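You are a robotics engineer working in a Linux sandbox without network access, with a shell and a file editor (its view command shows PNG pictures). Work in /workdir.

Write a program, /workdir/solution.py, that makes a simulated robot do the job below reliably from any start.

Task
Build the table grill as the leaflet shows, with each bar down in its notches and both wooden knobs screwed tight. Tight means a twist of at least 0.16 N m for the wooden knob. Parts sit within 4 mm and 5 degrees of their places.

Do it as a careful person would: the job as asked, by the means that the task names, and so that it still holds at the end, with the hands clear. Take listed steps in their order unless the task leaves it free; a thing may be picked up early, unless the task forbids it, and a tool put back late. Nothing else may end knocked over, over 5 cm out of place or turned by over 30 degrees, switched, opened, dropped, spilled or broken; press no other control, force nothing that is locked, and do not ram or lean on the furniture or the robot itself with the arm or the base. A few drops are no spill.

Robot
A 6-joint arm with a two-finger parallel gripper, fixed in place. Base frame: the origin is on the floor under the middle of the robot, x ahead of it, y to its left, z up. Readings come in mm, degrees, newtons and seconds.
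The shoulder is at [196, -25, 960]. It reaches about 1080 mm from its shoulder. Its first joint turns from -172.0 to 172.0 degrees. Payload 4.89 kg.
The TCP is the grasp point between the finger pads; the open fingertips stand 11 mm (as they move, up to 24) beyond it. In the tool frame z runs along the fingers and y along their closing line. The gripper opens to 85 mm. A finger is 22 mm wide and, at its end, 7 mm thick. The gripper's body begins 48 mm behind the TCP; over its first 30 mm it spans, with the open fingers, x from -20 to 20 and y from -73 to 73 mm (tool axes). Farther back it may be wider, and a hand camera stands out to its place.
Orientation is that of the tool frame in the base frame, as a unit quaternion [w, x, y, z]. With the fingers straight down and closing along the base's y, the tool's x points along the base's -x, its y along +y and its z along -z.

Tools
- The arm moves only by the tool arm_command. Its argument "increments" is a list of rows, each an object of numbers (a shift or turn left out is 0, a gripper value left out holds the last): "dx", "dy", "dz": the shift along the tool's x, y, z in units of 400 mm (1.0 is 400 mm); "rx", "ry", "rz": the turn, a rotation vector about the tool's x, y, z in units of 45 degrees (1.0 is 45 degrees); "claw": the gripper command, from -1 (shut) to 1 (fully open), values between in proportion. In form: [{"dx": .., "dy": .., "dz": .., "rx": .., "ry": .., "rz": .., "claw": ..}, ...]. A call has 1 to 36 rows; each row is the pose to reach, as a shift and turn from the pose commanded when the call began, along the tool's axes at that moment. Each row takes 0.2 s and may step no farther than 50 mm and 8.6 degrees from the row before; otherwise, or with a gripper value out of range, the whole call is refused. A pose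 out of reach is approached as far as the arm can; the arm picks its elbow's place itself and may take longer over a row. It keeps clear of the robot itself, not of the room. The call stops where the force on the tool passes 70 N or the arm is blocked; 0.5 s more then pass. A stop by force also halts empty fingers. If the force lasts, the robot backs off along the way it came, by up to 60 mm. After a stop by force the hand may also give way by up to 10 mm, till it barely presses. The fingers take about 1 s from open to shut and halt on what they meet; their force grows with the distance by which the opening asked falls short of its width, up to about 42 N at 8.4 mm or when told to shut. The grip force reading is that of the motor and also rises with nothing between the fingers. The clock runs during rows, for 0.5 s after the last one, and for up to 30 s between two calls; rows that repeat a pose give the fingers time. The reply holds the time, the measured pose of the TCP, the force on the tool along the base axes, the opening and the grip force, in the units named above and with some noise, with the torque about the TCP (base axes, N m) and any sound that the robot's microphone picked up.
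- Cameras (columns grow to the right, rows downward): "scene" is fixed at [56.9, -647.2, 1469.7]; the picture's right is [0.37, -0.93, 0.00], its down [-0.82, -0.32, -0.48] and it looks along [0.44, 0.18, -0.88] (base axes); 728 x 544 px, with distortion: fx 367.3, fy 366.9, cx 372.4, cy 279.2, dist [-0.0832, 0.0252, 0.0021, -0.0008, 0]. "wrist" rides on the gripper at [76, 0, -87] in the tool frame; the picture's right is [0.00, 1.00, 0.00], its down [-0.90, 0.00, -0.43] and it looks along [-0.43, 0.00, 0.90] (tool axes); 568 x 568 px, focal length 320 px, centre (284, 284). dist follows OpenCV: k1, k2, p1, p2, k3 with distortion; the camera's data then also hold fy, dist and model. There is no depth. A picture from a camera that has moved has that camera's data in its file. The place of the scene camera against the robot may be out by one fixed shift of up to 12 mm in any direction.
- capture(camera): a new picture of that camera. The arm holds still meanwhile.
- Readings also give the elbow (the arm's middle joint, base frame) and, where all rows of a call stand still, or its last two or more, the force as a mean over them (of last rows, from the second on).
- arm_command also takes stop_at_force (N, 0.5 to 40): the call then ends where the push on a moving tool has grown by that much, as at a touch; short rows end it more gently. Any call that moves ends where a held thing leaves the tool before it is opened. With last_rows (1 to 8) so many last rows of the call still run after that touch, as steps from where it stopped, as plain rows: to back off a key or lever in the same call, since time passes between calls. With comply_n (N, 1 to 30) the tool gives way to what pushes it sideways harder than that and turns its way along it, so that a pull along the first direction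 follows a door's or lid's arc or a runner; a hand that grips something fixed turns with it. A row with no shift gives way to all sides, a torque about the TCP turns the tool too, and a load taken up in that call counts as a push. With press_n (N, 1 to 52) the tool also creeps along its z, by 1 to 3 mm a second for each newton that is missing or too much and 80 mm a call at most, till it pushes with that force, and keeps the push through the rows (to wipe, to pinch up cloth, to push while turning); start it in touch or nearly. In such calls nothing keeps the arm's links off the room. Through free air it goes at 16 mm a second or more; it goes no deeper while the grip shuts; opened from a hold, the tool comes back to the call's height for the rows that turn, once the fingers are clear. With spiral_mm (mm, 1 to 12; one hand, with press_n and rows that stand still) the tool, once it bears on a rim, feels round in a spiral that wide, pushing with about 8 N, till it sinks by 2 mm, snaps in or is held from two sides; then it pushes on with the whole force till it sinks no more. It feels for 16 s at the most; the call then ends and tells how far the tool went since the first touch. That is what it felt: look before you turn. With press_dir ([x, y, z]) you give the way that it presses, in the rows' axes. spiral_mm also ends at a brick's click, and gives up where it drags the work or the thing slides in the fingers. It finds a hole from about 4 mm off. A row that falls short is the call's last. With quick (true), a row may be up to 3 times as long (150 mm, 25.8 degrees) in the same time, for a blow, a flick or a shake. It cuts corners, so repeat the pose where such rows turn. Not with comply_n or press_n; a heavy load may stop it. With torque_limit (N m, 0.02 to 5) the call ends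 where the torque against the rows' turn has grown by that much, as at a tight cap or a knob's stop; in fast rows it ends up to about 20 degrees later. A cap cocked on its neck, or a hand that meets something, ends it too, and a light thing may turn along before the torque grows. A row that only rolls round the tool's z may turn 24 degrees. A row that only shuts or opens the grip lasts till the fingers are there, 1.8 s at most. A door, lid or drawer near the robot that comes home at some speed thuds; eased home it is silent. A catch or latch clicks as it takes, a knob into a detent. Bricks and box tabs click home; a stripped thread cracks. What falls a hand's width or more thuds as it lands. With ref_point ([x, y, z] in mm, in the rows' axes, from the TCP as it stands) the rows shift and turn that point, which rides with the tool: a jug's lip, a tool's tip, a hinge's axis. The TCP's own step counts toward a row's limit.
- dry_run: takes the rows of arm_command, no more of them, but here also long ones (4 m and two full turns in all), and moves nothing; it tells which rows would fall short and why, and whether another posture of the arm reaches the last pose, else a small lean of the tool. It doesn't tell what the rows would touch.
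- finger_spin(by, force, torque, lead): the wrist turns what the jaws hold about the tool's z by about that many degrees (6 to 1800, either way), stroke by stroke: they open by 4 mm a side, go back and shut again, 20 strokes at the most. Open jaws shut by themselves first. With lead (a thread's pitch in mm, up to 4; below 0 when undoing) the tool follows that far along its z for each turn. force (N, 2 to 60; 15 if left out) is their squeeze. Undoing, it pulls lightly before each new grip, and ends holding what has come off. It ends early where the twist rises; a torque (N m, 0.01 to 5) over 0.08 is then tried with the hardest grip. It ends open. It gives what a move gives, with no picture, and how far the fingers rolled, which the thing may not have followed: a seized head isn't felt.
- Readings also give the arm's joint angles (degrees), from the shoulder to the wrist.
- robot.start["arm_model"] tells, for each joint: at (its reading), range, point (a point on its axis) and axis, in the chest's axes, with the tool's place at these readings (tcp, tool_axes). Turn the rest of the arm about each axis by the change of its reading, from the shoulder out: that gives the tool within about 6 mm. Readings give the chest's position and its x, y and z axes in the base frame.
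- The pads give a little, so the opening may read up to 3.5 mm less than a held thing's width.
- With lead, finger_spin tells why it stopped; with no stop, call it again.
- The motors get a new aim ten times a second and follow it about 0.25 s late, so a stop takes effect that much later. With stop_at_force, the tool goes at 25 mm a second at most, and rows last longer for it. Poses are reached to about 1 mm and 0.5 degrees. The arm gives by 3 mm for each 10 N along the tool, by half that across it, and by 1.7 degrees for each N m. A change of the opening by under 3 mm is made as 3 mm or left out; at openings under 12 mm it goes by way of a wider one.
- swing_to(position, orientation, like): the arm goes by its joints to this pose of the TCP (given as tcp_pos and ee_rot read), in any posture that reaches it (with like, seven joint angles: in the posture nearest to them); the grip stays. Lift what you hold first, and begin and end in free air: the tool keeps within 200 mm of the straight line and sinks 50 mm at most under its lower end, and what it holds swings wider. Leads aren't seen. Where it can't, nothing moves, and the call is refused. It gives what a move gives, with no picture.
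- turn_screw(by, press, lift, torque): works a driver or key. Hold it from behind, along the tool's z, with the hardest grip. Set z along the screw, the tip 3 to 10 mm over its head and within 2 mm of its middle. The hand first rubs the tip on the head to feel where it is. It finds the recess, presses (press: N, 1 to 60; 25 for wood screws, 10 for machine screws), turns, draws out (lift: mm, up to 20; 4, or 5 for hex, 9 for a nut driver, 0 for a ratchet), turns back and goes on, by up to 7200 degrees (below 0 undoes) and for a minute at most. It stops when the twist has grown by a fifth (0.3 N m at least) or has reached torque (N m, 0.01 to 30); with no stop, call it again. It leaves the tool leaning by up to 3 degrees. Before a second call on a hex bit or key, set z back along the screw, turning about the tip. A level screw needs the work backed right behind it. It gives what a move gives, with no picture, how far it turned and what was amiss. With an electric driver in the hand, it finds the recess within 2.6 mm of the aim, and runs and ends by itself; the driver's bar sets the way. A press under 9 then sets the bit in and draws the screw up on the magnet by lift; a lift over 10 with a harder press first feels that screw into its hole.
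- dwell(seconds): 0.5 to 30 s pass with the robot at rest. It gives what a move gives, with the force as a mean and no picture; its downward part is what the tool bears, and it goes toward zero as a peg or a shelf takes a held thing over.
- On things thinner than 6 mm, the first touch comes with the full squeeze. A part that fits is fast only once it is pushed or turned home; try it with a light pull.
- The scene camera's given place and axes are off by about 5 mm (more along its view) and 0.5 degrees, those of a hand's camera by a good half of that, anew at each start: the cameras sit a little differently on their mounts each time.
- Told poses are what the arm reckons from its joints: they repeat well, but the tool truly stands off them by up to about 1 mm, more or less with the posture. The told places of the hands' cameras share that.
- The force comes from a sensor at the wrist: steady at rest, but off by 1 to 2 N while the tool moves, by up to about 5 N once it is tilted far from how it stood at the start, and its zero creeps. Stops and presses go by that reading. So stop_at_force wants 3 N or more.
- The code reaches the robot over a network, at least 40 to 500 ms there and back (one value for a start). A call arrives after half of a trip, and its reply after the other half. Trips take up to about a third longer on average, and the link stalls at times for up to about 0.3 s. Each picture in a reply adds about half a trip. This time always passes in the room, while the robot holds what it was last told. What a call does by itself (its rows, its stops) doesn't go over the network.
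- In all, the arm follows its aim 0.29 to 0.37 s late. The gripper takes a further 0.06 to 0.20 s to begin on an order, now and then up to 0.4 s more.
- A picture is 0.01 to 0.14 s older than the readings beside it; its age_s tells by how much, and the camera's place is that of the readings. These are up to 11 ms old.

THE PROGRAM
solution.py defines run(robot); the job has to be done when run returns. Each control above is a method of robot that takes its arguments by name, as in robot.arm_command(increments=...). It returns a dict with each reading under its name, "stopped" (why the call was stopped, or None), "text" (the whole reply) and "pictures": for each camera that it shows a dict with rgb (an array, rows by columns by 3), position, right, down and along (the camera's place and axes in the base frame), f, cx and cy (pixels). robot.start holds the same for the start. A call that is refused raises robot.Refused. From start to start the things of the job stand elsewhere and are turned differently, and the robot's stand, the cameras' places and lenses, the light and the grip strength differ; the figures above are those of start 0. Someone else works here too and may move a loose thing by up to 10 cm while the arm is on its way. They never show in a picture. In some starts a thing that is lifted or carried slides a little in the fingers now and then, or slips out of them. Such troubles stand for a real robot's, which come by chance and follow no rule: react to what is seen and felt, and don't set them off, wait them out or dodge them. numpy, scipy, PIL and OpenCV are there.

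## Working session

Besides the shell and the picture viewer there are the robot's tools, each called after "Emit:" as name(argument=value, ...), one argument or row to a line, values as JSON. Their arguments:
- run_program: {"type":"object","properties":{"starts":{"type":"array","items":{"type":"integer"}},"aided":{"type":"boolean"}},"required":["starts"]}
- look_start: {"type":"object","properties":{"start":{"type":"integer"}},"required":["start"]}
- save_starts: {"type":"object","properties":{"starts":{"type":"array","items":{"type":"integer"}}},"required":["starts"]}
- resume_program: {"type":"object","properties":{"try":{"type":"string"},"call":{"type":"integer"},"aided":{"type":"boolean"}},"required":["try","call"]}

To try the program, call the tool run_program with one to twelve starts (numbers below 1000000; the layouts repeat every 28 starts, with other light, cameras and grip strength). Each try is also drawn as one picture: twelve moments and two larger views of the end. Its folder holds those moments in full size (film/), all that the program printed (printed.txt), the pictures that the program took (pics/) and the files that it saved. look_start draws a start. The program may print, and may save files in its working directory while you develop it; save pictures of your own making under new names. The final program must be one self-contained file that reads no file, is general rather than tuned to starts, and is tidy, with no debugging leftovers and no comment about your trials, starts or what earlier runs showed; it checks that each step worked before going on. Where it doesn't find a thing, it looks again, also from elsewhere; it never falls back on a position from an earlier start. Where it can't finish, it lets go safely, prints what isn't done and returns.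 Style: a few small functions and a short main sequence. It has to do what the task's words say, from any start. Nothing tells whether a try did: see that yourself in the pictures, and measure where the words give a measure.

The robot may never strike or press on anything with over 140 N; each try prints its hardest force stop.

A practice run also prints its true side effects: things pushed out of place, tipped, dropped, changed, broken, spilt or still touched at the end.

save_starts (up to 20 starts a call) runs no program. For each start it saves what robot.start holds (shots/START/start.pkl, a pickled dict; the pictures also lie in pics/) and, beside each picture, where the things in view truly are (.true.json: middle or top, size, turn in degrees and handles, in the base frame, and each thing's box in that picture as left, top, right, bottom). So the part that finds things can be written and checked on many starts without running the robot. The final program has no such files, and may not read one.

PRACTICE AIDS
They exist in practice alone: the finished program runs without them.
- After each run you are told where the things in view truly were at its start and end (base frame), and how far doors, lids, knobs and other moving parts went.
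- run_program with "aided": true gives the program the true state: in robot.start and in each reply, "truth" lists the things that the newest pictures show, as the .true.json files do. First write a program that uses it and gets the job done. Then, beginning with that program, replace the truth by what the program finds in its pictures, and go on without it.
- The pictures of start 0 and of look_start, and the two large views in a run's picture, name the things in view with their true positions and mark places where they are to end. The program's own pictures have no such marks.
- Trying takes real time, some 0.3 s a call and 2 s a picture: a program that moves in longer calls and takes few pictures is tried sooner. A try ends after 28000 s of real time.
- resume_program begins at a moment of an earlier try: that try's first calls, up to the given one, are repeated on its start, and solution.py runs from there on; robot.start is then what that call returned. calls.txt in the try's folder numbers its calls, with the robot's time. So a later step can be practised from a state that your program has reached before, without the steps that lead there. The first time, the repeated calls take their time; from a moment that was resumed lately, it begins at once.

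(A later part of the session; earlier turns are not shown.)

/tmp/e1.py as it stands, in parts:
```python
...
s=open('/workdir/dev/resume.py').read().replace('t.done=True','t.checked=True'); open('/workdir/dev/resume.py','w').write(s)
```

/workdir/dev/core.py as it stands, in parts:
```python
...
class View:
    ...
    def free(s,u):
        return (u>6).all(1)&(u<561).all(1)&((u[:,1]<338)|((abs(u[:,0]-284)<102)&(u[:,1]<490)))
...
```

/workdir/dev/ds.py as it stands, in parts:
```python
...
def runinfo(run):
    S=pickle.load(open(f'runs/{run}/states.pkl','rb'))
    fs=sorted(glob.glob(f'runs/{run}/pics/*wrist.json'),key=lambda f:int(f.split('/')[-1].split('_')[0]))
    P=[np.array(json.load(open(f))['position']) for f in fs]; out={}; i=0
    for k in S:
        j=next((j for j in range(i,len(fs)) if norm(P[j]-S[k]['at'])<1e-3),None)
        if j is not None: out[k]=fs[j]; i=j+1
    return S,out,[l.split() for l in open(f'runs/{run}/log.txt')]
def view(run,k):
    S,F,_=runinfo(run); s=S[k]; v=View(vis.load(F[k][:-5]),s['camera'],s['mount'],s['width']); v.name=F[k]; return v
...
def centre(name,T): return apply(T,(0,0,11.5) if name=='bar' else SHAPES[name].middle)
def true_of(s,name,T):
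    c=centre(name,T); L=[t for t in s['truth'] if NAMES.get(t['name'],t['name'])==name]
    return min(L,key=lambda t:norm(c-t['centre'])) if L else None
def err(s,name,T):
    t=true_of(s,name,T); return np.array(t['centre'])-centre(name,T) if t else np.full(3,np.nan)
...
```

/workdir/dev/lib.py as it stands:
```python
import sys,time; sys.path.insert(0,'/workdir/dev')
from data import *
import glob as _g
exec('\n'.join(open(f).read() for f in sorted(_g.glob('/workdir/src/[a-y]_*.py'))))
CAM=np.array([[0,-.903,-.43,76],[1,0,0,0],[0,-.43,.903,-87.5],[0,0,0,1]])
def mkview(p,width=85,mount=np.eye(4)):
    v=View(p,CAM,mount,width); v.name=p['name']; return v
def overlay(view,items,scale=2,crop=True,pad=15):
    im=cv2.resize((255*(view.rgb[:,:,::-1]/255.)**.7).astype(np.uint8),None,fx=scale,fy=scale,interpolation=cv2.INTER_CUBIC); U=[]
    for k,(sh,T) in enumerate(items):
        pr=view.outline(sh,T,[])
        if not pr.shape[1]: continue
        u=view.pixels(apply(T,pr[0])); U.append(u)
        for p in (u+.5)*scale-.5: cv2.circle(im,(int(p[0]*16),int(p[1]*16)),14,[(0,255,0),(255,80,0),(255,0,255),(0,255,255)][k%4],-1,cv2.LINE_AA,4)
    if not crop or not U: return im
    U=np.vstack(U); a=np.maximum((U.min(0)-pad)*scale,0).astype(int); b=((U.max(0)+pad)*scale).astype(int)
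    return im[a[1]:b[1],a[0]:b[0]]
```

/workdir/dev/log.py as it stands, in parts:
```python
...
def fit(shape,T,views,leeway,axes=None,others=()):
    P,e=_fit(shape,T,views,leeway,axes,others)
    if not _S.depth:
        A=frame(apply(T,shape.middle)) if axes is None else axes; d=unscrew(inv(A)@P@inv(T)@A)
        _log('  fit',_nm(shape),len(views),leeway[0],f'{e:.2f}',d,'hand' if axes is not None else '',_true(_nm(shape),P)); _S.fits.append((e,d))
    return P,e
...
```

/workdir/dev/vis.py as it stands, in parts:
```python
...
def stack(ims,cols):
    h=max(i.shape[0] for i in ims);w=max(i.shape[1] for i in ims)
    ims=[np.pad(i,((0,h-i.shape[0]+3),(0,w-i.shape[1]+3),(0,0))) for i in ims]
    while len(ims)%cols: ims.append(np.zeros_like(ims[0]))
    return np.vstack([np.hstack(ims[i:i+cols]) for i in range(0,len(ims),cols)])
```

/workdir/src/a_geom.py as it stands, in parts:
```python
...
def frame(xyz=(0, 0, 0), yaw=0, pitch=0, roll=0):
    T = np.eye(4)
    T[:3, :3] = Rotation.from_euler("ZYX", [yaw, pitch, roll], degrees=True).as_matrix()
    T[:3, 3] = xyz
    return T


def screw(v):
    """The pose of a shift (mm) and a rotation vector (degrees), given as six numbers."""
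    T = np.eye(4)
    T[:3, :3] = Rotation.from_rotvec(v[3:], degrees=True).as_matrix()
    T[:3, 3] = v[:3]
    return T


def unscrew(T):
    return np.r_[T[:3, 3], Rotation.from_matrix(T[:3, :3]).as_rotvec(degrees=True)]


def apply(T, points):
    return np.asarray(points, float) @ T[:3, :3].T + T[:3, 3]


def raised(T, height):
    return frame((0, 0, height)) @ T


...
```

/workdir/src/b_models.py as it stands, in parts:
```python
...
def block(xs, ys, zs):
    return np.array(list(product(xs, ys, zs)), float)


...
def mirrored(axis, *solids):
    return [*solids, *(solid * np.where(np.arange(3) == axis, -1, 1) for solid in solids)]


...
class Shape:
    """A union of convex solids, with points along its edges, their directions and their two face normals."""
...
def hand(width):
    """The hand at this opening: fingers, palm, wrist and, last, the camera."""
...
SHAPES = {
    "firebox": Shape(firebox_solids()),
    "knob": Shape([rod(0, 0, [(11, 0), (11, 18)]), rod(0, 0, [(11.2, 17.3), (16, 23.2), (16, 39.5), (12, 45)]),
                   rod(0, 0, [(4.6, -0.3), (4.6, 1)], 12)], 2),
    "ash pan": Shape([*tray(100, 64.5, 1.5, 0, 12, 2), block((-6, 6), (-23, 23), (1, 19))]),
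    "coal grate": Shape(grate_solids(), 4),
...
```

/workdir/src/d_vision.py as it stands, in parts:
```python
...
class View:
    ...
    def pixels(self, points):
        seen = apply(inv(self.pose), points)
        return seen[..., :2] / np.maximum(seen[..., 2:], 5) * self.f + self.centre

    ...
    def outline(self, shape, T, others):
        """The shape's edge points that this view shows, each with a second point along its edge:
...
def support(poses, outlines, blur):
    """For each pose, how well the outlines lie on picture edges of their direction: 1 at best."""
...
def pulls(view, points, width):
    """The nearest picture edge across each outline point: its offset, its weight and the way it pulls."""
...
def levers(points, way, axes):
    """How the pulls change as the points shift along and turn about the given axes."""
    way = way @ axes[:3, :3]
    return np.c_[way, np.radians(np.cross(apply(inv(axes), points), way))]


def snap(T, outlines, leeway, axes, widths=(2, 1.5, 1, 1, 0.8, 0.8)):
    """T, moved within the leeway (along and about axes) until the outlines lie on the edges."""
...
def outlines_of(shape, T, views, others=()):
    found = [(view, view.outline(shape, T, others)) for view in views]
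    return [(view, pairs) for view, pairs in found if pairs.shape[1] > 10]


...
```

```bash
cd /workdir && sed -n 18,100p runs/036_start22/log.txt | cut -c1-170
```

```text
 54  146 build_in gutter 
 61  163 tumbled true[0.80.6-1.3]tilt0/1 cpu16
 61  163 sight gutter True true[ 0.8  0.6 -1.3] tilt0 cpu16
 61  163   grasp 0 w22 lean 0 slant -0 q6 66
 61  163 take gutter  
 64  196   fit gutter 1 4 0.90 [-0.3  0.2  0.2 -0.   0.  -0.1]  true[ 1.1  0.4 -1.5] tilt0
 64  196   fit gutter 4 4 0.82 [-0.2  0.1  0.3 -0.   0.  -0. ]  true[ 1.   0.5 -1.7] tilt0
 65  201     arm_co stop_a=5 [578.3 -94.8 778.4] F [ 0.4 -0.3 -0.2] Mz 0.02 w 28.9 
 66  202     arm_co [578.3 -94.8 778.5] F [ 0.6  0.1 -0.2] Mz 0.0 w 21.8 
 67  205 put 
 70  210   in hand true [ 1.9 -0.2  1.3] 0
 70  210   fit gutter 1 0.5 0.71 [ 0.4 -1.3  0.6  0.4 -0.3 -0. ] hand true[ 0.9  1.7 -0.7] tilt0
 70  210   fit gutter 1 1.0057504534389072 0.84 [-1.2 -0.6  2.7  0.2  0.1  0.1] hand true[-0.1  3.1  4.5] tilt0
 70  210   fit firebox 1 4 0.75 [-0.1  0.5 -0.   0.  -0.   0.1]  true[  0.8  -0.3 -13.4] tilt0
 71  215     arm_co stop_a=4 [781.3 229.9 854.5] F [-0.3 -0.6 -0.7] Mz 0.0 w 21.8 row 20: the force on the tool
 71  215   let go at z 70.4
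 72  217     arm_co [778.5 229.6 854.6] F [ 0.5  0.  -0.3] Mz 0.02 w 29.2 
 74  219 inspect gutter
 77  226   fit firebox 2 4 0.73 [-0.  -0.3  0.2  0.   0.  -0. ]  true[  0.8   0.  -13.6] tilt0
 77  226   fit gutter 2 0.7 0.73 [-0.6  0.6  0.9  0.4 -0.7 -0.1]  true[ 1.1 -0.2  2.5] tilt3
 77  226   fit gutter 2 5 0.83 [-1.2  0.5  6.1  2.5 -0.7  0.1]  true[ 1.6 -0.1 -2.7] tilt3
 81  238   fit gutter 4 0.7 0.68 [-0.9  0.9  2.6  1.1 -0.2  0. ]  true[ 1.4 -0.5  0.8] tilt3
 81  238   fit gutter 4 5 0.80 [-1.1  0.8  4.8  2.7  0.1  0.2]  true[ 1.6 -0.4 -1.4] tilt3
 81  238 !! MISHAP inspect the gutter isn't in its seat
 81  238 build_in gutter 
 88  254 tumbled true[0.3-0.91.9]tilt3/84 cpu18
 88  254 sight gutter True true[ 0.3 -0.9  1.9] tilt3 cpu18
 88  254 detour gutter goals 80 found True cpu37
 88  254   grasp 80 w19.000000000000007 lean 6 slant -6 q6 -92
 88  254 take gutter  
 91  289   fit gutter 1 4 0.93 [-0.2  1.3 -0.3  0.   0.  -0. ]  true[ 0.5 -2.2  2.3] tilt3
 91  289   fit gutter 4 4 0.83 [ 0.  -0.3  0.  -0.  -0.  -0. ]  true[ 0.2 -0.5  1.9] tilt3
 92  293     arm_co stop_a=5 [778.5 228.3 854.5] F [-0.4  0.   0.3] Mz 0.02 w 38.6 
 93  295     arm_co [778.3 228.4 855.1] F [ 0.3 -0.8  2.1] Mz 0.04 w 21.8 
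 93  295 !! MISHAP take the jaws missed the gutter
 93  295 build_in gutter 
 94  297     arm_co [778.3 228.3 854.2] F [ 0.4 -0.4 -0.1] Mz 0.02 w 29.2 
102  316 tumbled true[0.9-0.3-1.4]tilt3/3 cpu20
102  316 sight gutter True true[ 0.9 -0.3 -1.4] tilt3 cpu20
102  316   grasp 0 w22 lean 3 slant 1 q6 87
102  316 take gutter  
106  354   fit gutter 1 4 0.87 [-0.4  0.2 -0.1 -0.   0.  -0.1]  true[ 1.3 -0.5 -1.3] tilt3
106  354   fit gutter 4 4 0.84 [-0.1  0.   0.2  0.  -0.  -0. ]  true[ 1.  -0.4 -1.6] tilt3
107  359     arm_co stop_a=5 [776.3 227.9 851.8] F [ 0.  -0.8 -0.5] Mz 0.01 w 29.2 
108  360     arm_co [778.8 228.1 853.5] F [6.8 0.5 1.7] Mz -0.02 w 21.8 
109  363 put 
112  366   in hand true [ 1.4 -0.5  3.2] 1
112  366   fit gutter 1 0.5 0.66 [-0.4  0.2 -0.4  0.4  0.1 -0.1] hand true[-1.   1.7 -3.6] tilt1
112  366   fit gutter 1 1.3015419905076673 0.90 [-2.  -0.5  6.4  0.2 -0.2  0. ] hand true[-0.5  3.3  6.2] tilt1
112  366   fit firebox 1 4 0.75 [-1.3  0.1 -0.2 -0.  -0.  -0.2]  true[  1.2  -0.1 -13.4] tilt0
113  372     arm_co stop_a=4 [779.2 231.  853.5] F [-0.2  0.3 -0.4] Mz 0.0 w 21.8 row 25: the force on the tool
113  372   let go at z 65.7
114  373     arm_co [776.9 230.4 854. ] F [0.9 0.6 1.1] Mz 0.02 w 29.2 
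116  375 inspect gutter
119  382   fit firebox 2 4 0.71 [ 0.1 -0.1  0.3 -0.   0.  -0. ]  true[  1.1   0.  -13.7] tilt0
119  382   fit gutter 2 0.7 0.72 [-0.1  1.1  0.5  0.8 -0.4 -0.1]  true[-0.1  1.   3.8] tilt3
119  382   fit gutter 2 5 0.85 [-0.8  2.2  5.2  2.8 -0.6  0.1]  true[ 0.6 -0.1 -0.9] tilt3
123  394   fit gutter 4 0.7 0.59 [-0.5  0.7  3.   1.1 -0.2 -0. ]  true[0.2 1.3 1.3] tilt3
123  394   fit gutter 4 5 0.81 [-0.9  2.2  4.9  2.5  0.3  0.1]  true[ 0.6 -0.1 -0.6] tilt3
123  394 !! MISHAP inspect the gutter isn't in its seat
123  394 build_in gutter 
130  410 tumbled true[-0.5-0.2.7]tilt3/84 cpu18
130  410 sight gutter True true[-0.5 -0.   2.7] tilt3 cpu18
130  410 detour gutter goals 80 found True cpu37
130  410   grasp 80 w19.000000000000007 lean 6 slant -6 q6 -91
130  410 take gutter  
133  445   fit gutter 1 4 0.87 [-0.2  2.4  0.2  0.   0.   0.5]  true[-0.4 -2.4  2.5] tilt3
133  445   fit gutter 4 4 0.80 [ 0.3  0.2 -0.4  0.  -0.   0.3]  true[-0.8 -0.3  3.1] tilt3
134  449     arm_co stop_a=5 [767.9 228.6 861.7] F [ 0.6 -0.8  1. ] Mz 0.01 w 39.8 row 14: the force on the tool
134  449 !! MISHAP take the hand met something above the gutter
134  449 build_in gutter 
141  465 tumbled true[0.6-0.2-0.9]tilt3/3 cpu19
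141  465 sight gutter True true[ 0.6 -0.2 -0.9] tilt3 cpu19
141  465   grasp 0 w22 lean 3 slant 1 q6 88
141  465 take gutter  
145  502   fit gutter 1 4 0.89 [-0.4  0.1 -0.1  0.   0.  -0. ]  true[ 1.  -0.3 -0.8] tilt3
145  502   fit gutter 4 4 0.84 [-0.1  0.   0.2  0.  -0.  -0. ]  true[ 0.8 -0.2 -1.1] tilt3
146  507     arm_co stop_a=5 [775.3 230.2 851.7] F [ 0.2 -0.6 -0.1] Mz 0.01 w 29.6 
147  509     arm_co [777.4 230.3 852.9] F [5.6 1.3 1.2] Mz 0.02 w 21.8 
148  511 put 
151  514   in hand true [1.5 0.2 2.7] 1
151  514   fit gutter 1 0.5 0.62 [ 0.5  0.3  0.6  0.3 -0.6 -0.2] hand true[-0.2  1.  -2.2] tilt1
151  514   fit gutter 1 1.2945499746794997 0.87 [-1.9 -0.5  5.7  0.4 -0.8 -0.1] hand true[0.2 3.6 6. ] tilt1
```

```bash
cd /workdir && export OMP_NUM_THREADS=1 OPENBLAS_NUM_THREADS=1 && cat > dev/g4.py <<'E'
from ds import *
run,k='036_start22',70
S=runinfo(run)[0]; s=S[k]; v=view(run,k); g=next(x[3] for x in s['things'] if x[0]=='gutter'); g2=next(x[3] for x in S[112]['things'] if x[0]=='gutter')
sh=SHAPES['gutter']; H=v.tcp@g; print(unscrew(s['mount']), s['level'])
t=true_of(s,'gutter',H); print(t)
T,e=fit(sh,raised(H,-3),[v],(1,.5,7,.5,6,.5),v.tcp); print(e,unscrew(inv(H)@T))
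ims=[overlay(v,[(sh,P)],2,crop=False)[:,330:800] for P in (H,T)]
cv2.imwrite('dev/t.png',vis.stack(ims,2))
E
python3 dev/g4.py
```

```text
[-1.6  0.8 -4.1 -0.2 -0.1  0.3] 750.9554837603691
{'name': 'fat gutter', 'centre': [781.0, 228.0, 877.0], 'size': [227.0, 22.0, 19.0], 'yaw': -81.0, 'tilt': 0, 'foot_top_z': [867.0, 887.0]}
0.8469622527892171 [ 0.9 -0.7 -5.4 -0.4 -0.1 -0.1]
```

View /workdir/dev/t.png

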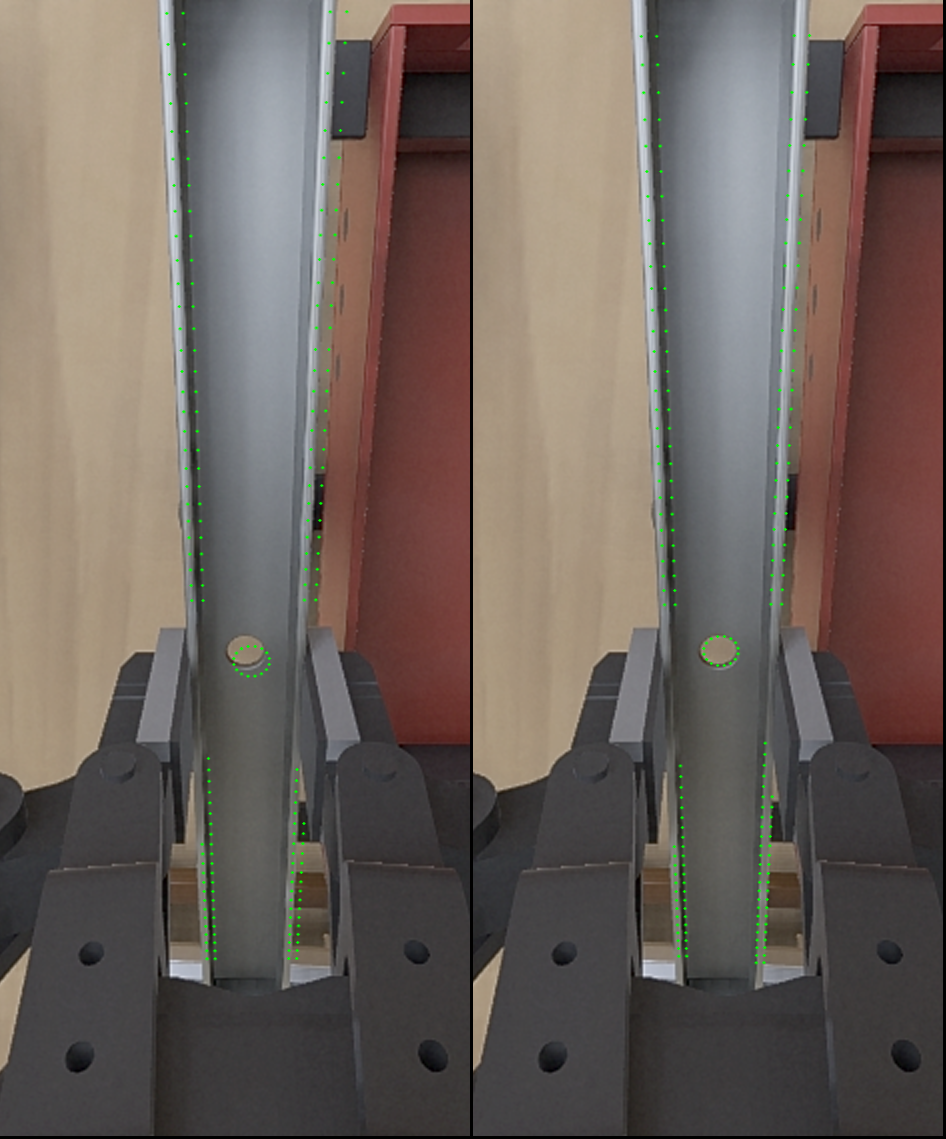

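```bash
cd /workdir && export OMP_NUM_THREADS=1 OPENBLAS_NUM_THREADS=1 && cat > dev/h1.py <<'E'
from ds import *
ims=[]
for run in ('036_start22','036_start0'):
    S=runinfo(run)[0]; k=[k for k in S if S[k]['box'] is not None][0]; v=view(run,k); v.free[:]=1; w=S[k]['width']
    H=hand(round(w)); sh=Shape([H.solids[i] for i in (0,4,1,5)],2); print(w,unscrew(S[k]['mount']))
    ims.append(overlay(v,[(sh,v.tcp)],3,pad=25))
cv2.imwrite('dev/t.png',vis.stack(ims,1))
E
python3 dev/h1.py
```

```text
85.0 [-1.6  0.8 -4.1 -0.2 -0.1  0.3]
85.2 [-0.2 -0.4  0.2 -0.2  0.1 -0.1]
```

View /workdir/dev/t.png

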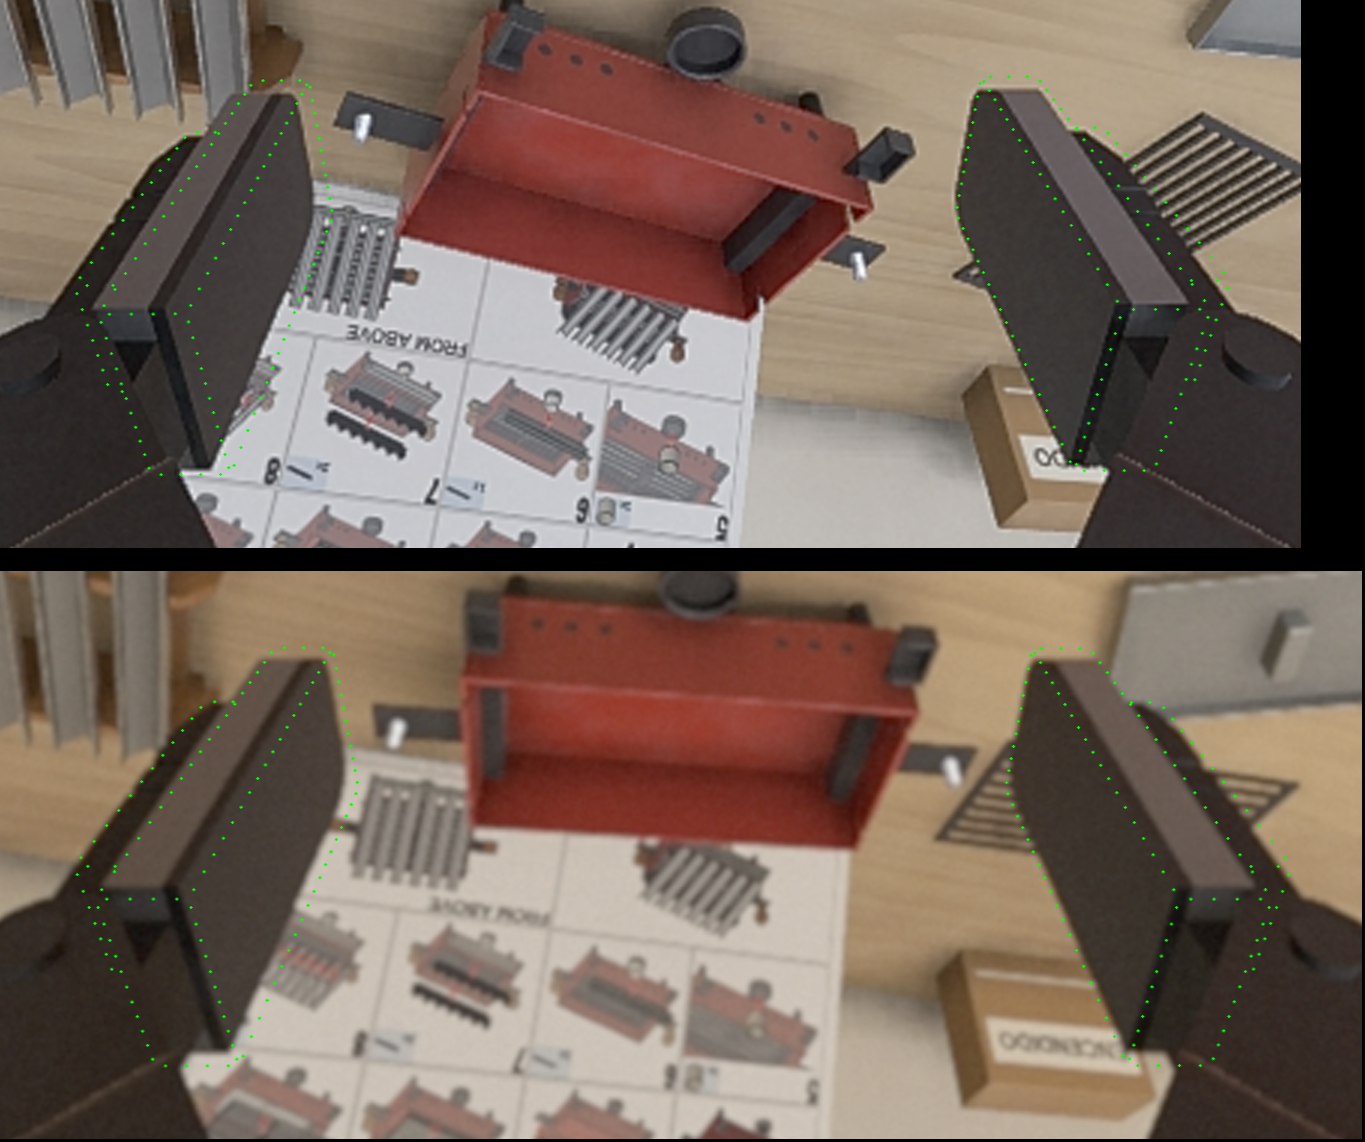

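```bash
cd /workdir && export OMP_NUM_THREADS=1 OPENBLAS_NUM_THREADS=1 && cat > dev/h2.py <<'E'
from ds import *
import os
np.set_printoptions(precision=2)
runs={}
for d in sorted(glob.glob('runs/0[23]*/states.pkl')):
    r=d.split('/')[1]
    if r[:3] in('034','035','026','027','028','029','030','031'): continue
    try:
        S=runinfo(r)[0]
        if sum(S[k]['box'] is None for k in S)==5: runs[r.split('start')[1]]=r
    except Exception as e: print(r,e)
print(runs)
def pads(th):
    g,t,tip,L,hw=th
    return Shape(mirrored(1,block((-hw,hw),(g,g+t),(tip-L,tip))),1.5)
def pairs_of(sh,v):
    eye=apply(inv(v.tcp),v.pose[:3,3]); i=sh.outline(eye); P=sh.points[i]
    i=i[(P[:,2]>P[:,2].min()+0.1)|(P[:,0]>P[:,0].max()-.1)]
    return i
D={}
for st,r in runs.items():
    S=runinfo(r)[0]; ks=[k for k in S if S[k]['box'] is None]; k1=next(k for k in S if S[k]['box'] is not None)
    V=[view(r,k) for k in ks]
    for v in V: v.pose=v.told@S[k1]['mount']
    D[st]=(V,S[k1]['box'],S[k1]['mount'],[S[k]['width'] for k in ks])
pickle.dump({s:(r,) for s,r in runs.items()},open('dev/calruns.pkl','wb'))
th=np.array([43.5,6.5,9.5,37,11.]); off={s:np.zeros(3) for s in D}
for width in (3,2,2,1.5,1,1,.8):
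    n=len(D); A=np.diag([.01]*5+[3,3,3]*n); b=np.zeros(5+3*n); sh=pads(th)
    for j,(s,(V,T,m,W)) in enumerate(D.items()):
        b[5+3*j:8+3*j]-=3*off[s]
        for v in V:
            i=pairs_of(sh,v); P=sh.points[i]; pts=apply(v.tcp@frame(off[s]),np.stack([P,P+sh.along[i]]))
            o,w,way=pulls(v,pts,width); way=way@v.tcp[:3,:3]; sy=np.sign(P[:,1]); fy=(abs(P[:,1])-th[0])/th[1]; fz=(th[2]-P[:,2])/th[3]
            J=np.zeros((len(P),5+3*n)); J[:,:5]=np.c_[way[:,1]*sy,way[:,1]*sy*fy,way[:,2],-way[:,2]*fz,way[:,0]*P[:,0]/th[4]]; J[:,5+3*j:8+3*j]=way
            A+=J.T@(J*w[:,None]); b+=J.T@(w*o)
    x=1.2*np.linalg.solve(A,b); th+=x[:5]
    for j,s in enumerate(D): off[s]+=x[5+3*j:8+3*j]
    print(th)
for s in D: print(s,off[s],unscrew(D[s][2]),np.round(D[s][3],1)[1],round(D[s][1][2,3],1))
ims=[]
for s in list(D)[:3]:
    v=D[s][0][1]; v.free[:]=1; ims.append(overlay(v,[(pads(th),v.tcp@frame(off[s]))],2.5,pad=15))
cv2.imwrite('dev/t.png',vis.stack(ims,1))
E
python3 dev/h2.py
```

```text
{'10': '020_start10', '18': '020_start18', '0': '036_start0', '1': '032_start1', '12': '033_start12', '16': '032_start16', '22': '036_start22', '5': '036_start5', '6': '024_start6', '7': '036_start7', '14': '032_start14', '26': '025_start26', '2': '032_start2'}
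[43.37  6.41  9.55 37.26 11.33]
[43.31  6.14 10.15 37.88 11.44]
[43.3   5.79 10.63 38.51 11.65]
[43.33  5.45 10.99 39.1  11.87]
[43.37  5.2  11.22 39.52 12.05]
[43.38  5.15 11.29 39.66 12.09]
[43.38  5.15 11.32 39.7  12.09]
10 [ 0.83  1.04 -0.51] [-1.95 -0.96 -0.9  -0.11  0.16  0.15] 85.1 750.2
18 [-0.3   0.18  0.24] [-0.8  -2.11 -2.24 -0.2  -0.2   0.36] 85.3 749.1
0 [ 1.22 -0.52  0.13] [-0.17 -0.42  0.17 -0.15  0.13 -0.07] 85.2 749.5
1 [-0.11 -1.47 -0.33] [-0.88 -3.17 -0.45  0.17  0.08 -0.05] 85.3 751.1
12 [0.92 1.04 0.24] [-2.16 -0.49  3.93 -0.33 -0.26  0.07] 85.2 749.7
16 [-1.36  1.14 -0.09] [ 0.07  0.03 -1.96 -0.15 -0.22  0.15] 85.0 750.7
22 [ 1.18 -1.31 -0.36] [-1.63  0.82 -4.13 -0.16 -0.08  0.3 ] 85.0 751.0
5 [ 0.47  0.63 -0.05] [ 1.3   2.09 -0.14 -0.13  0.02 -0.08] 85.1 749.7
6 [ 1.11  0.9  -0.96] [-3.42  0.27 -0.23 -0.32 -0.19 -0.24] 85.2 750.5
7 [-1.01 -0.96  0.44] [-1.97 -2.73  3.03  0.31  0.05  0.11] 85.3 750.3
14 [-1.36 -0.63  0.78] [ 0.05 -1.25  5.21 -0.29 -0.24 -0.15] 85.1 750.1
26 [-0.14 -1.48  0.52] [-2.36 -2.79  3.93 -0.16 -0.2  -0.52] 85.2 750.3
2 [-1.56  0.6  -0.05] [ 1.54  1.2   0.02  0.29 -0.12  0.04] 85.2 751.9
```

View /workdir/dev/t.png

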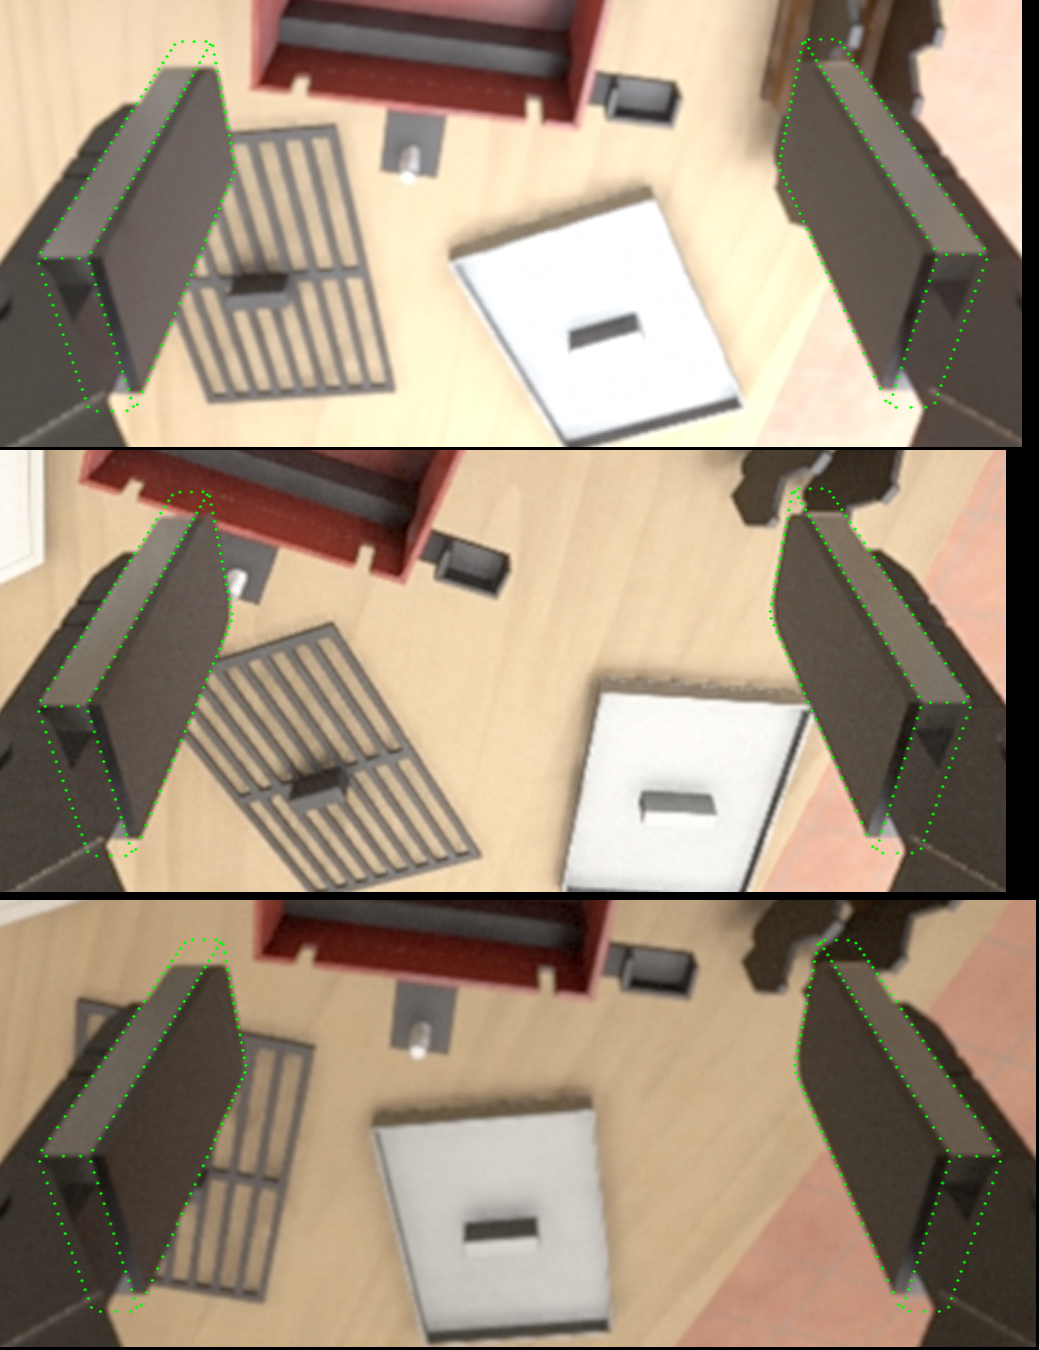

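```bash
cd /workdir && export OMP_NUM_THREADS=1 OPENBLAS_NUM_THREADS=1 && python3 - <<'E'
s=open('dev/h2.py').read()
a=s.index('def pads'); b=s.index('D={}'); c=s.index('th=np.array'); d=s.index('for s in D: print')
s=s[:a]+'''def corners(th):
    x0,x1,g,t,tip,back,g2=th
    return np.array([(x0,g2,back+8),(x0,g,tip),(x1,g,tip),(x1,g+t,tip),(x1,g2+t,back),(x1,g2,back)])
def pairs(th):
    C=corners(th); out=[]
    for sy in (1,-1):
        for (a,b),n in zip(zip(C*(1,sy,1),C[1:]*(1,sy,1)),(16,12,8,16,8)):
            P=np.linspace(a,b,n+4)[2:-2]; out.append(np.stack([P,P+(b-a)/norm(b-a)]))
    return np.concatenate(out,1)
'''+s[b:c]+'''th=np.array([-11,11,43.3,6,9.,-28,43.3]); off={s:np.zeros(3) for s in D}; K=len(th)
for width in (3,3,2,2,2,1.5,1,1,1,.8,.8):
    n=len(D); A=np.diag([3]*K+[2,2,2]*n)*1.; b=np.zeros(K+3*n); P=pairs(th); dP=[pairs(th+np.eye(K)[k])[0]-P[0] for k in range(K)]; res=[]
    for j,(s,(V,T,m,W)) in enumerate(D.items()):
        b[K+3*j:K+3+3*j]-=2*off[s]
        for v in V:
            o,w,way=pulls(v,apply(v.tcp@frame(off[s]),P),width); way=way@v.tcp[:3,:3]
            J=np.zeros((len(o),K+3*n)); J[:,:K]=np.array([(way*d).sum(1) for d in dP]).T; J[:,K+3*j:K+3+3*j]=way
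            A+=J.T@(J*w[:,None]); b+=J.T@(w*o); res.append((o,w))
    x=1.2*np.linalg.solve(A,b); th+=x[:K]
    for j,s in enumerate(D): off[s]+=x[K+3*j:K+3+3*j]
    print(th)
o,w=np.array(res).transpose(1,0,2); e=np.cumsum([0,16,12,8,16,8]*1); e=np.r_[e,e[1:]+60]
print(np.array([[(o*w)[:,i:j].sum()/w[:,i:j].sum(),np.sqrt((o*o*w)[:,i:j].sum()/w[:,i:j].sum()),w[:,i:j].mean()] for i,j in zip(e,e[1:])]).T)
for s in D: print(s,off[s],unscrew(D[s][2]),np.round(D[s][3],1)[1],round(D[s][1][2,3],1))
ims=[]
for s in list(D)[:2]:
    v=D[s][0][1]; im=cv2.resize(v.rgb[:,:,::-1].astype(np.uint8),None,fx=2.5,fy=2.5,interpolation=cv2.INTER_CUBIC)
    U=(v.pixels(apply(v.tcp@frame(off[s]),pairs(th)[0]))+.5)*2.5-.5
    for p in U: cv2.circle(im,(int(p[0]*16),int(p[1]*16)),14,(0,255,0),-1,cv2.LINE_AA,4)
    a=(U.min(0)-30).astype(int); b=(U.max(0)+30).astype(int); ims.append(im[a[1]:b[1],a[0]:b[0]])
cv2.imwrite('dev/t.png',vis.stack(ims,1))
'''
open('dev/h2.py','w').write(s)
E
python3 dev/h2.py | tail -22
```

```text
[ -9.85   9.42  42.25   8.28   8.86 -25.94  42.29]
[ -9.86   9.4   42.25   8.28   8.87 -25.92  42.29]
[ -9.87   9.39  42.26   8.29   8.88 -25.91  42.29]
[ -9.88   9.38  42.26   8.29   8.9  -25.9   42.3 ]
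[ -9.88   9.36  42.27   8.3    8.91 -25.89  42.3 ]
[ -9.89   9.35  42.28   8.31   8.92 -25.88  42.3 ]
[[-0.01 -0.06 -0.09 -0.05  0.06 -0.02 -0.06 -0.12 -0.06  0.06]
 [ 0.25  0.3   0.54  0.25  0.29  0.28  0.27  0.46  0.25  0.3 ]
 [ 0.9   0.86  0.72  0.91  0.87  0.9   0.91  0.76  0.9   0.87]]
10 [ 0.91  1.05 -0.54] [-1.95 -0.96 -0.9  -0.11  0.16  0.15] 85.1 750.2
18 [-0.3   0.2   0.27] [-0.8  -2.11 -2.24 -0.2  -0.2   0.36] 85.3 749.1
0 [ 1.34 -0.53  0.12] [-0.17 -0.42  0.17 -0.15  0.13 -0.07] 85.2 749.5
1 [-0.17 -1.46 -0.36] [-0.88 -3.17 -0.45  0.17  0.08 -0.05] 85.3 751.1
12 [1.05 1.06 0.15] [-2.16 -0.49  3.93 -0.33 -0.26  0.07] 85.2 749.7
16 [-1.41  1.13 -0.02] [ 0.07  0.03 -1.96 -0.15 -0.22  0.15] 85.0 750.7
22 [ 1.09 -1.29 -0.21] [-1.63  0.82 -4.13 -0.16 -0.08  0.3 ] 85.0 751.0
5 [0.51 0.62 0.04] [ 1.3   2.09 -0.14 -0.13  0.02 -0.08] 85.1 749.7
6 [ 1.22  0.93 -1.  ] [-3.42  0.27 -0.23 -0.32 -0.19 -0.24] 85.2 750.5
7 [-1.08 -0.95  0.4 ] [-1.97 -2.73  3.03  0.31  0.05  0.11] 85.3 750.3
14 [-1.41 -0.62  0.73] [ 0.05 -1.25  5.21 -0.29 -0.24 -0.15] 85.1 750.1
26 [-0.16 -1.46  0.41] [-2.36 -2.79  3.93 -0.16 -0.2  -0.52] 85.2 750.3
2 [-1.61  0.58  0.03] [ 1.54  1.2   0.02  0.29 -0.12  0.04] 85.2 751.9
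```

View /workdir/dev/t.png

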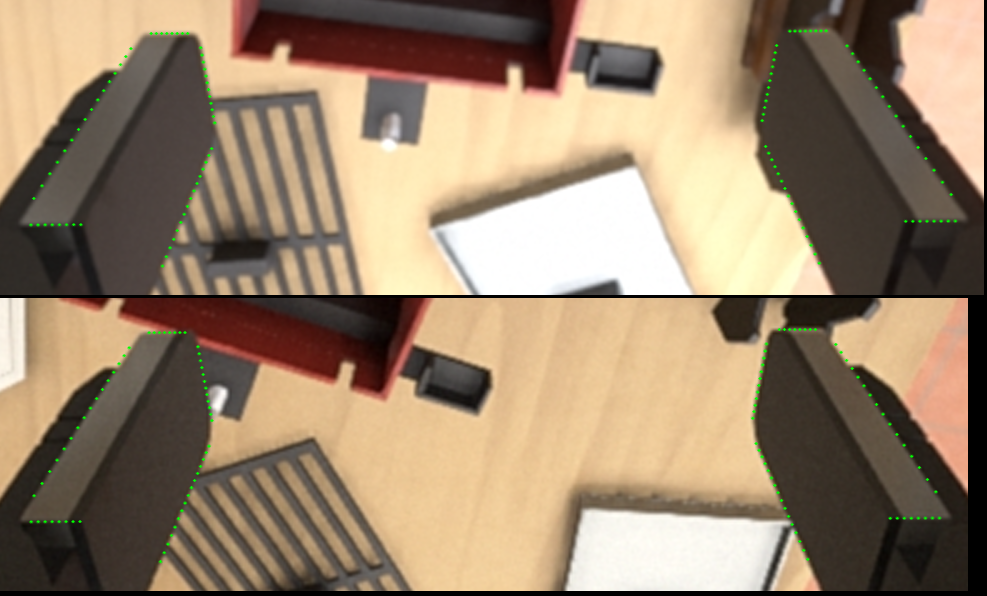

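```bash
cd /workdir && python3 - <<'E'
import glob,re,numpy as np
np.set_printoptions(precision=1,suppress=True)
off={10:1.05,18:.2,0:-.53,1:-1.46,12:1.06,16:1.13,22:-1.29,5:.62,6:.93,7:-.95,14:-.62,26:-1.46,2:.58}
for s,o in off.items():
    Y=[]
    for f in glob.glob(f'runs/0[23]*_start{s}/log.txt'):
        for l in open(f):
            m=re.search(r'in hand true \[(.*)\]',l)
            if m: Y.append(float(m[1].split()[1]))
    Y=np.array(Y); Y=Y[abs(Y)<4]
    print(s,o,len(Y),Y.mean().round(2),Y.std().round(2))
E
```

```text
10 1.05 7 0.03 0.4
18 0.2 0 nan nan
0 -0.53 30 0.63 0.56
1 -1.46 32 -0.57 1.02
12 1.06 36 0.09 0.48
16 1.13 26 0.11 0.67
22 -1.29 16 -1.18 0.72
5 0.62 15 -0.0 0.29
6 0.93 13 0.44 0.8
7 -0.95 30 -0.19 1.0
14 -0.62 24 -0.3 1.15
26 -1.46 20 -0.29 0.63
2 0.58 13 -0.32 0.97<stdin>:11: RuntimeWarning: Mean of empty slice.
numpy/_core/_methods.py:144: RuntimeWarning: invalid value encountered in scalar divide
  ret = ret.dtype.type(ret / rcount)
numpy/_core/_methods.py:222: RuntimeWarning: Degrees of freedom <= 0 for slice
  ret = _var(a, axis=axis, dtype=dtype, out=out, ddof=ddof,
numpy/_core/_methods.py:180: RuntimeWarning: invalid value encountered in divide
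  arrmean = um.true_divide(arrmean, div, out=arrmean,
numpy/_core/_methods.py:214: RuntimeWarning: invalid value encountered in scalar divide
  ret = ret.dtype.type(ret / rcount)
```

```bash
cd /workdir && export OMP_NUM_THREADS=1 OPENBLAS_NUM_THREADS=1 && cat > dev/h3.py <<'E'
from ds import *
np.set_printoptions(precision=2)
off={10:(.91,1.05),0:(1.34,-.53),1:(-.17,-1.46),12:(1.05,1.06),16:(-1.41,1.13),22:(1.09,-1.29),5:(.51,.62),6:(1.22,.93),7:(-1.08,-.95),14:(-1.41,-.62),26:(-.16,-1.46),2:(-1.61,.58)}
for st,run in ((1,'032_start1'),(16,'032_start16'),(7,'032_start7'),(26,'032_start26'),(2,'032_start2'),(0,'024_start0'),(22,'024_start22'),(12,'024_start12'),(6,'024_start6')):
    S,F,_=runinfo(run); E=[];B=[]
    for k,s in S.items():
        if k not in F or s['box'] is None or any(g is not None for *_,g in s['things']): continue
        v=view(run,k)
        if v.tcp[2,3]>s['level']+110 or v.tcp[2,2]>-.85: continue
        n,T,seat,_=min(s['things'],key=lambda t:norm(centre(t[0],t[1])[:2]-v.tcp[:2,3]))
        if seat is not None or n not in('bar','comb','gutter','drip cup','ash pan','coal grate','knob'): continue
        P,e=fit(SHAPES[n],T,[v],(3,3,0,0,0,2)); d=err(s,n,P)
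        if e>.6 and norm(d[:2])<4: E.append((d*(1,1,0))@v.tcp[:3,:3]); B.append(d)
    E=np.array(E); print(st,off[st],len(E),'tool',E.mean(0)[:2],E.std(0)[:2],'base',np.mean(B,0),flush=True)
E
python3 dev/h3.py
```

```text
1 (-0.17, -1.46) 17 tool [0.83 1.11] [0.47 0.93] base [-0.6   1.58 -1.72]
16 (-1.41, 1.13) 9 tool [ 1.18 -0.71] [0.57 0.64] base [-1.46 -0.56 -1.47]
7 (-1.08, -0.95) 18 tool [0.09 1.62] [0.92 0.75] base [-0.42  1.92 -1.92]
26 (-0.16, -1.46) 19 tool [0.65 0.84] [0.82 0.87] base [-0.71  1.39 -0.5 ]
2 (-1.61, 0.58) 22 tool [ 1.07 -0.82] [0.85 0.66] base [-1.64 -0.3  -2.18]
0 (1.34, -0.53) 6 tool [-0.77  1.48] [0.4  0.37] base [1.43 0.91 0.26]
22 (1.09, -1.29) 9 tool [-0.57  0.37] [0.33 0.85] base [ 0.98  0.21 -1.45]
12 (1.05, 1.06) 9 tool [-0.25 -0.95] [1.12 0.5 ] base [ 0.35 -1.36 -0.13]
6 (1.22, 0.93) 11 tool [-0.08 -0.32] [0.56 0.83] base [ 0.38 -0.77 -1.02]
```

```bash
cd /workdir && export OMP_NUM_THREADS=1 OPENBLAS_NUM_THREADS=1 && cat > dev/h4.py <<'E'
from ds import *
np.set_printoptions(precision=2)
C=np.array([(-9.6,42.3,-18),(-9.6,42.3,8.9),(9.6,42.3,8.9),(9.6,50.6,8.9),(9.6,50.6,-25.9),(9.6,42.3,-25.9)])
PADS=np.concatenate([np.stack([P:=np.linspace(a,b,14)[2:-2],P+(b-a)/norm(b-a)]) for c in mirrored(1,C) for a,b in zip(c,c[1:])],1)
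def cal(shape,T,views,wp,free):
    mount = np.eye(4); off=np.zeros(3)
    for width in (6, 5, 4, 3, 3, 2, 2, 1.5, 1.5, 1, 1, 1, 0.8, 0.8):
        A, b = np.diag([1, 1, 1, 1e9, 1e9, 1, 1, 1, 1, 50, 50, 50.0,free,free,free]), np.zeros(15)
        for view in views: view.pose = view.told @ mount
        outlines = outlines_of(shape, T, views)
        for view, pairs in outlines:
            points = apply(T, pairs); offset, weight, way = pulls(view, points, width)
            J = np.c_[levers(points[0], way, T), -levers(points[0], way, view.pose),0*way]
            A, b = A + J.T @ (J * weight[:, None]), b + J.T @ (weight * offset)
            points = apply(view.tcp, PADS+off); offset, weight, way = pulls(view, points, width*1.5); weight*=wp
            J = np.c_[0*way,0*way, -levers(points[0], way, view.pose),way@view.tcp[:3,:3]]
            A, b = A + J.T @ (J * weight[:, None]), b + J.T @ (weight * offset)
        step = 1.4 * np.linalg.solve(A, b)
        T, mount = T @ screw(step[:6]), mount @ screw(step[6:12]); off+=step[12:]
    return support(T[None], outlines, 0)[0], T, mount,off
for st,run in ((1,'032_start1'),(16,'032_start16'),(7,'032_start7'),(26,'032_start26'),(2,'032_start2'),(0,'024_start0'),(22,'024_start22'),(12,'024_start12'),(6,'024_start6')):
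    S,F,_=runinfo(run); ks=[k for k in S if S[k]['box'] is None]; s1=next(S[k] for k in S if S[k]['box'] is not None)
    V=[view(run,k) for k in ks]; cam=s1['camera']
    e0,T0,m0,off=cal(SHAPES['firebox'],s1['box'],V,1,1); eA,TA,mA,_=cal(SHAPES['firebox'],s1['box'],V,1,1e9)
    mB=inv(cam)@frame(-off)@cam@m0
    print(st,'e',round(e0,2),round(eA,2),'off',off,'A-0',unscrew(inv(m0)@mA),'lev',T0[2,3].round(1),TA[2,3].round(1))
    R={i:[] for i in range(3)}; Fx={i:[] for i in range(3)}
    for k,s in S.items():
        if k not in F or s['box'] is None or any(g is not None for *_,g in s['things']): continue
        v=view(run,k); near=v.tcp[2,3]<s['level']+110
        n,T,seat,_=min(s['things'],key=lambda t:norm(centre(t[0],t[1])[:2]-(v.tcp[:2,3] if near else apply(v.pose,(0,0,300))[:2])))
        if seat is not None or n not in('bar','comb','gutter','drip cup','ash pan','coal grate','knob'): continue
        for i,(m,lev) in enumerate(((m0,T0[2,3]),(mA,TA[2,3]),(mB,T0[2,3]+off[2]))):
            v.pose=v.told@m; P=raised(T,lev-s['level']); o=outlines_of(SHAPES[n],P,[v])
            if not o: continue
            P=snap(P,o,np.array((4,4,0,0,0,2)),frame(centre(n,P)),(3,3,2,2,1.5,1,1,.8)); d=err(s,n,P)
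            if norm(d[:2])<4.5: (R if near else Fx)[i].append(d)
    for i in R: print('   ','0AB'[i],len(R[i]),'near',np.mean(R[i],0),np.std(R[i],0)[:2],' far',np.mean(Fx[i],0)[:2],np.std(Fx[i],0)[:2],flush=True)
E
python3 dev/h4.py
```

```text
1 e 0.77 0.75 off [-0.44 -1.38 -0.37] A-0 [ 2.19 -0.61  0.25 -0.06 -0.38  0.07] lev 751.2 750.8
    0 19 near [-0.65  1.56 -1.81] [0.34 0.25]  far [-0.47  1.56] [1.06 0.44]
    A 19 near [-0.8   0.82 -1.38] [0.78 0.45]  far [-0.51  1.24] [0.92 0.59]
    B 19 near [-0.77  0.5  -1.44] [0.93 0.6 ]  far [-0.34  0.43] [1.02 0.63]
16 e 0.76 0.75 off [-1.71  1.05  0.11] A-0 [-1.47 -2.   -0.38 -0.37  0.23  0.02] lev 750.6 750.9
    0 10 near [-1.5  -0.59 -1.29] [0.42 0.45]  far [-1.35 -0.59] [0.5  0.43]
    A 10 near [-0.46 -0.07 -1.62] [0.75 0.57]  far [-1.09 -0.55] [0.71 0.45]
    B 10 near [ 0.04  0.13 -1.4 ] [0.8  0.85]  far [-0.09  0.17] [0.97 0.97]
7 e 0.74 0.73 off [-1.19 -0.99  0.4 ] A-0 [ 1.53 -1.41 -0.19 -0.23 -0.25  0.1 ] lev 750.9 750.9
    0 19 near [-0.55  1.82 -1.33] [0.26 0.32]  far [-0.5   1.75] [0.49 0.9 ]
    A 19 near [ 0.12  1.39 -1.35] [0.34 0.52]  far [-0.2   1.43] [0.38 0.89]
    B 19 near [ 0.46  1.31 -1.73] [0.45 0.77]  far [0.37 1.02] [0.51 0.65]
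26 e 0.79 0.78 off [-0.43 -1.31  0.47] A-0 [ 1.84 -0.25 -0.49 -0.07 -0.3   0.01] lev 750.1 750.3
    0 20 near [-0.64  1.42 -0.67] [0.36 0.28]  far [-0.71  1.42] [0.92 0.68]
    A 20 near [-0.66  0.87 -0.87] [0.59 0.56]  far [-0.52  1.25] [0.98 0.42]
    B 20 near [-0.52  0.68 -1.14] [0.84 0.71]  far [-0.38  0.63] [1.   0.47]
2 e 0.77 0.74 off [-1.85  0.5   0.16] A-0 [-0.65 -2.11 -0.46 -0.37  0.11  0.07] lev 751.9 752.0
    0 23 near [-1.72 -0.22 -2.12] [0.36 0.31]  far [-1.35 -0.29] [1.05 0.36]
    A 23 near [-0.78 -0.27 -2.28] [0.96 0.58]  far [-1.22 -0.28] [0.43 0.45]
    B 23 near [-0.37 -0.31 -2.28] [1.27 0.81]  far [-0.28 -0.16] [0.83 0.55]
0 e 0.76 0.75 off [ 1.36 -0.58  0.37] A-0 [ 0.59  1.79 -0.01  0.3  -0.08 -0.13] lev 749.4 749.7
    0 7 near [1.29 0.93 0.31] [0.37 0.43]  far [0.95 0.82] [0.98 0.89]
    A 7 near [ 0.4   1.22 -0.01] [0.43 0.51]  far [0.68 1.2 ] [1.04 1.15]
    B 7 near [-0.1   1.31 -0.06] [0.39 0.52]  far [0.3  0.33] [1.35 1.37]
22 e 0.76 0.75 off [ 0.92 -1.36 -0.16] A-0 [ 1.91  1.    0.17  0.2  -0.31  0.02] lev 751.0 750.4
    0 9 near [ 1.    0.21 -1.46] [0.42 0.35]  far [0.84 0.26] [0.5  0.38]
    A 9 near [ 0.6  -0.36 -0.9 ] [0.75 0.44]  far [ 0.63 -0.01] [0.53 0.68]
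    B 9 near [ 0.4  -0.67 -1.29] [0.91 0.62]  far [ 0.45 -1.02] [1.12 0.6 ]
12 e 0.77 0.77 off [-3.5  -1.18  5.74] A-0 [-1.75  0.78 -0.02  0.1   0.3   0.02] lev 749.7 750.2
    0 9 near [ 0.34 -1.36 -0.13] [0.5  0.55]  far [ 0.54 -1.34] [0.62 0.68]
    A 9 near [ 0.09 -0.83 -0.61] [0.65 0.6 ]  far [ 0.61 -1.15] [0.82 0.9 ]
    B 7 near [ 1.07 -2.2  -5.9 ] [1.7  1.06]  far [ 1.86 -1.  ] [1.74 1.78]
6 e 0.74 0.74 off [-3.48 -1.12  3.4 ] A-0 [-1.38  0.73  0.96  0.2   0.24  0.05] lev 750.6 749.9
    0 11 near [ 0.42 -0.78 -1.03] [0.5  0.37]  far [ 0.01 -0.52] [0.36 0.5 ]
    A 11 near [-0.09 -0.44 -0.41] [0.66 0.72]  far [-0.09 -0.34] [0.34 0.45]
    B 10 near [ 0.83 -1.01 -4.48] [0.97 1.73]  far [ 2.18 -1.4 ] [1.75 1.04]
```

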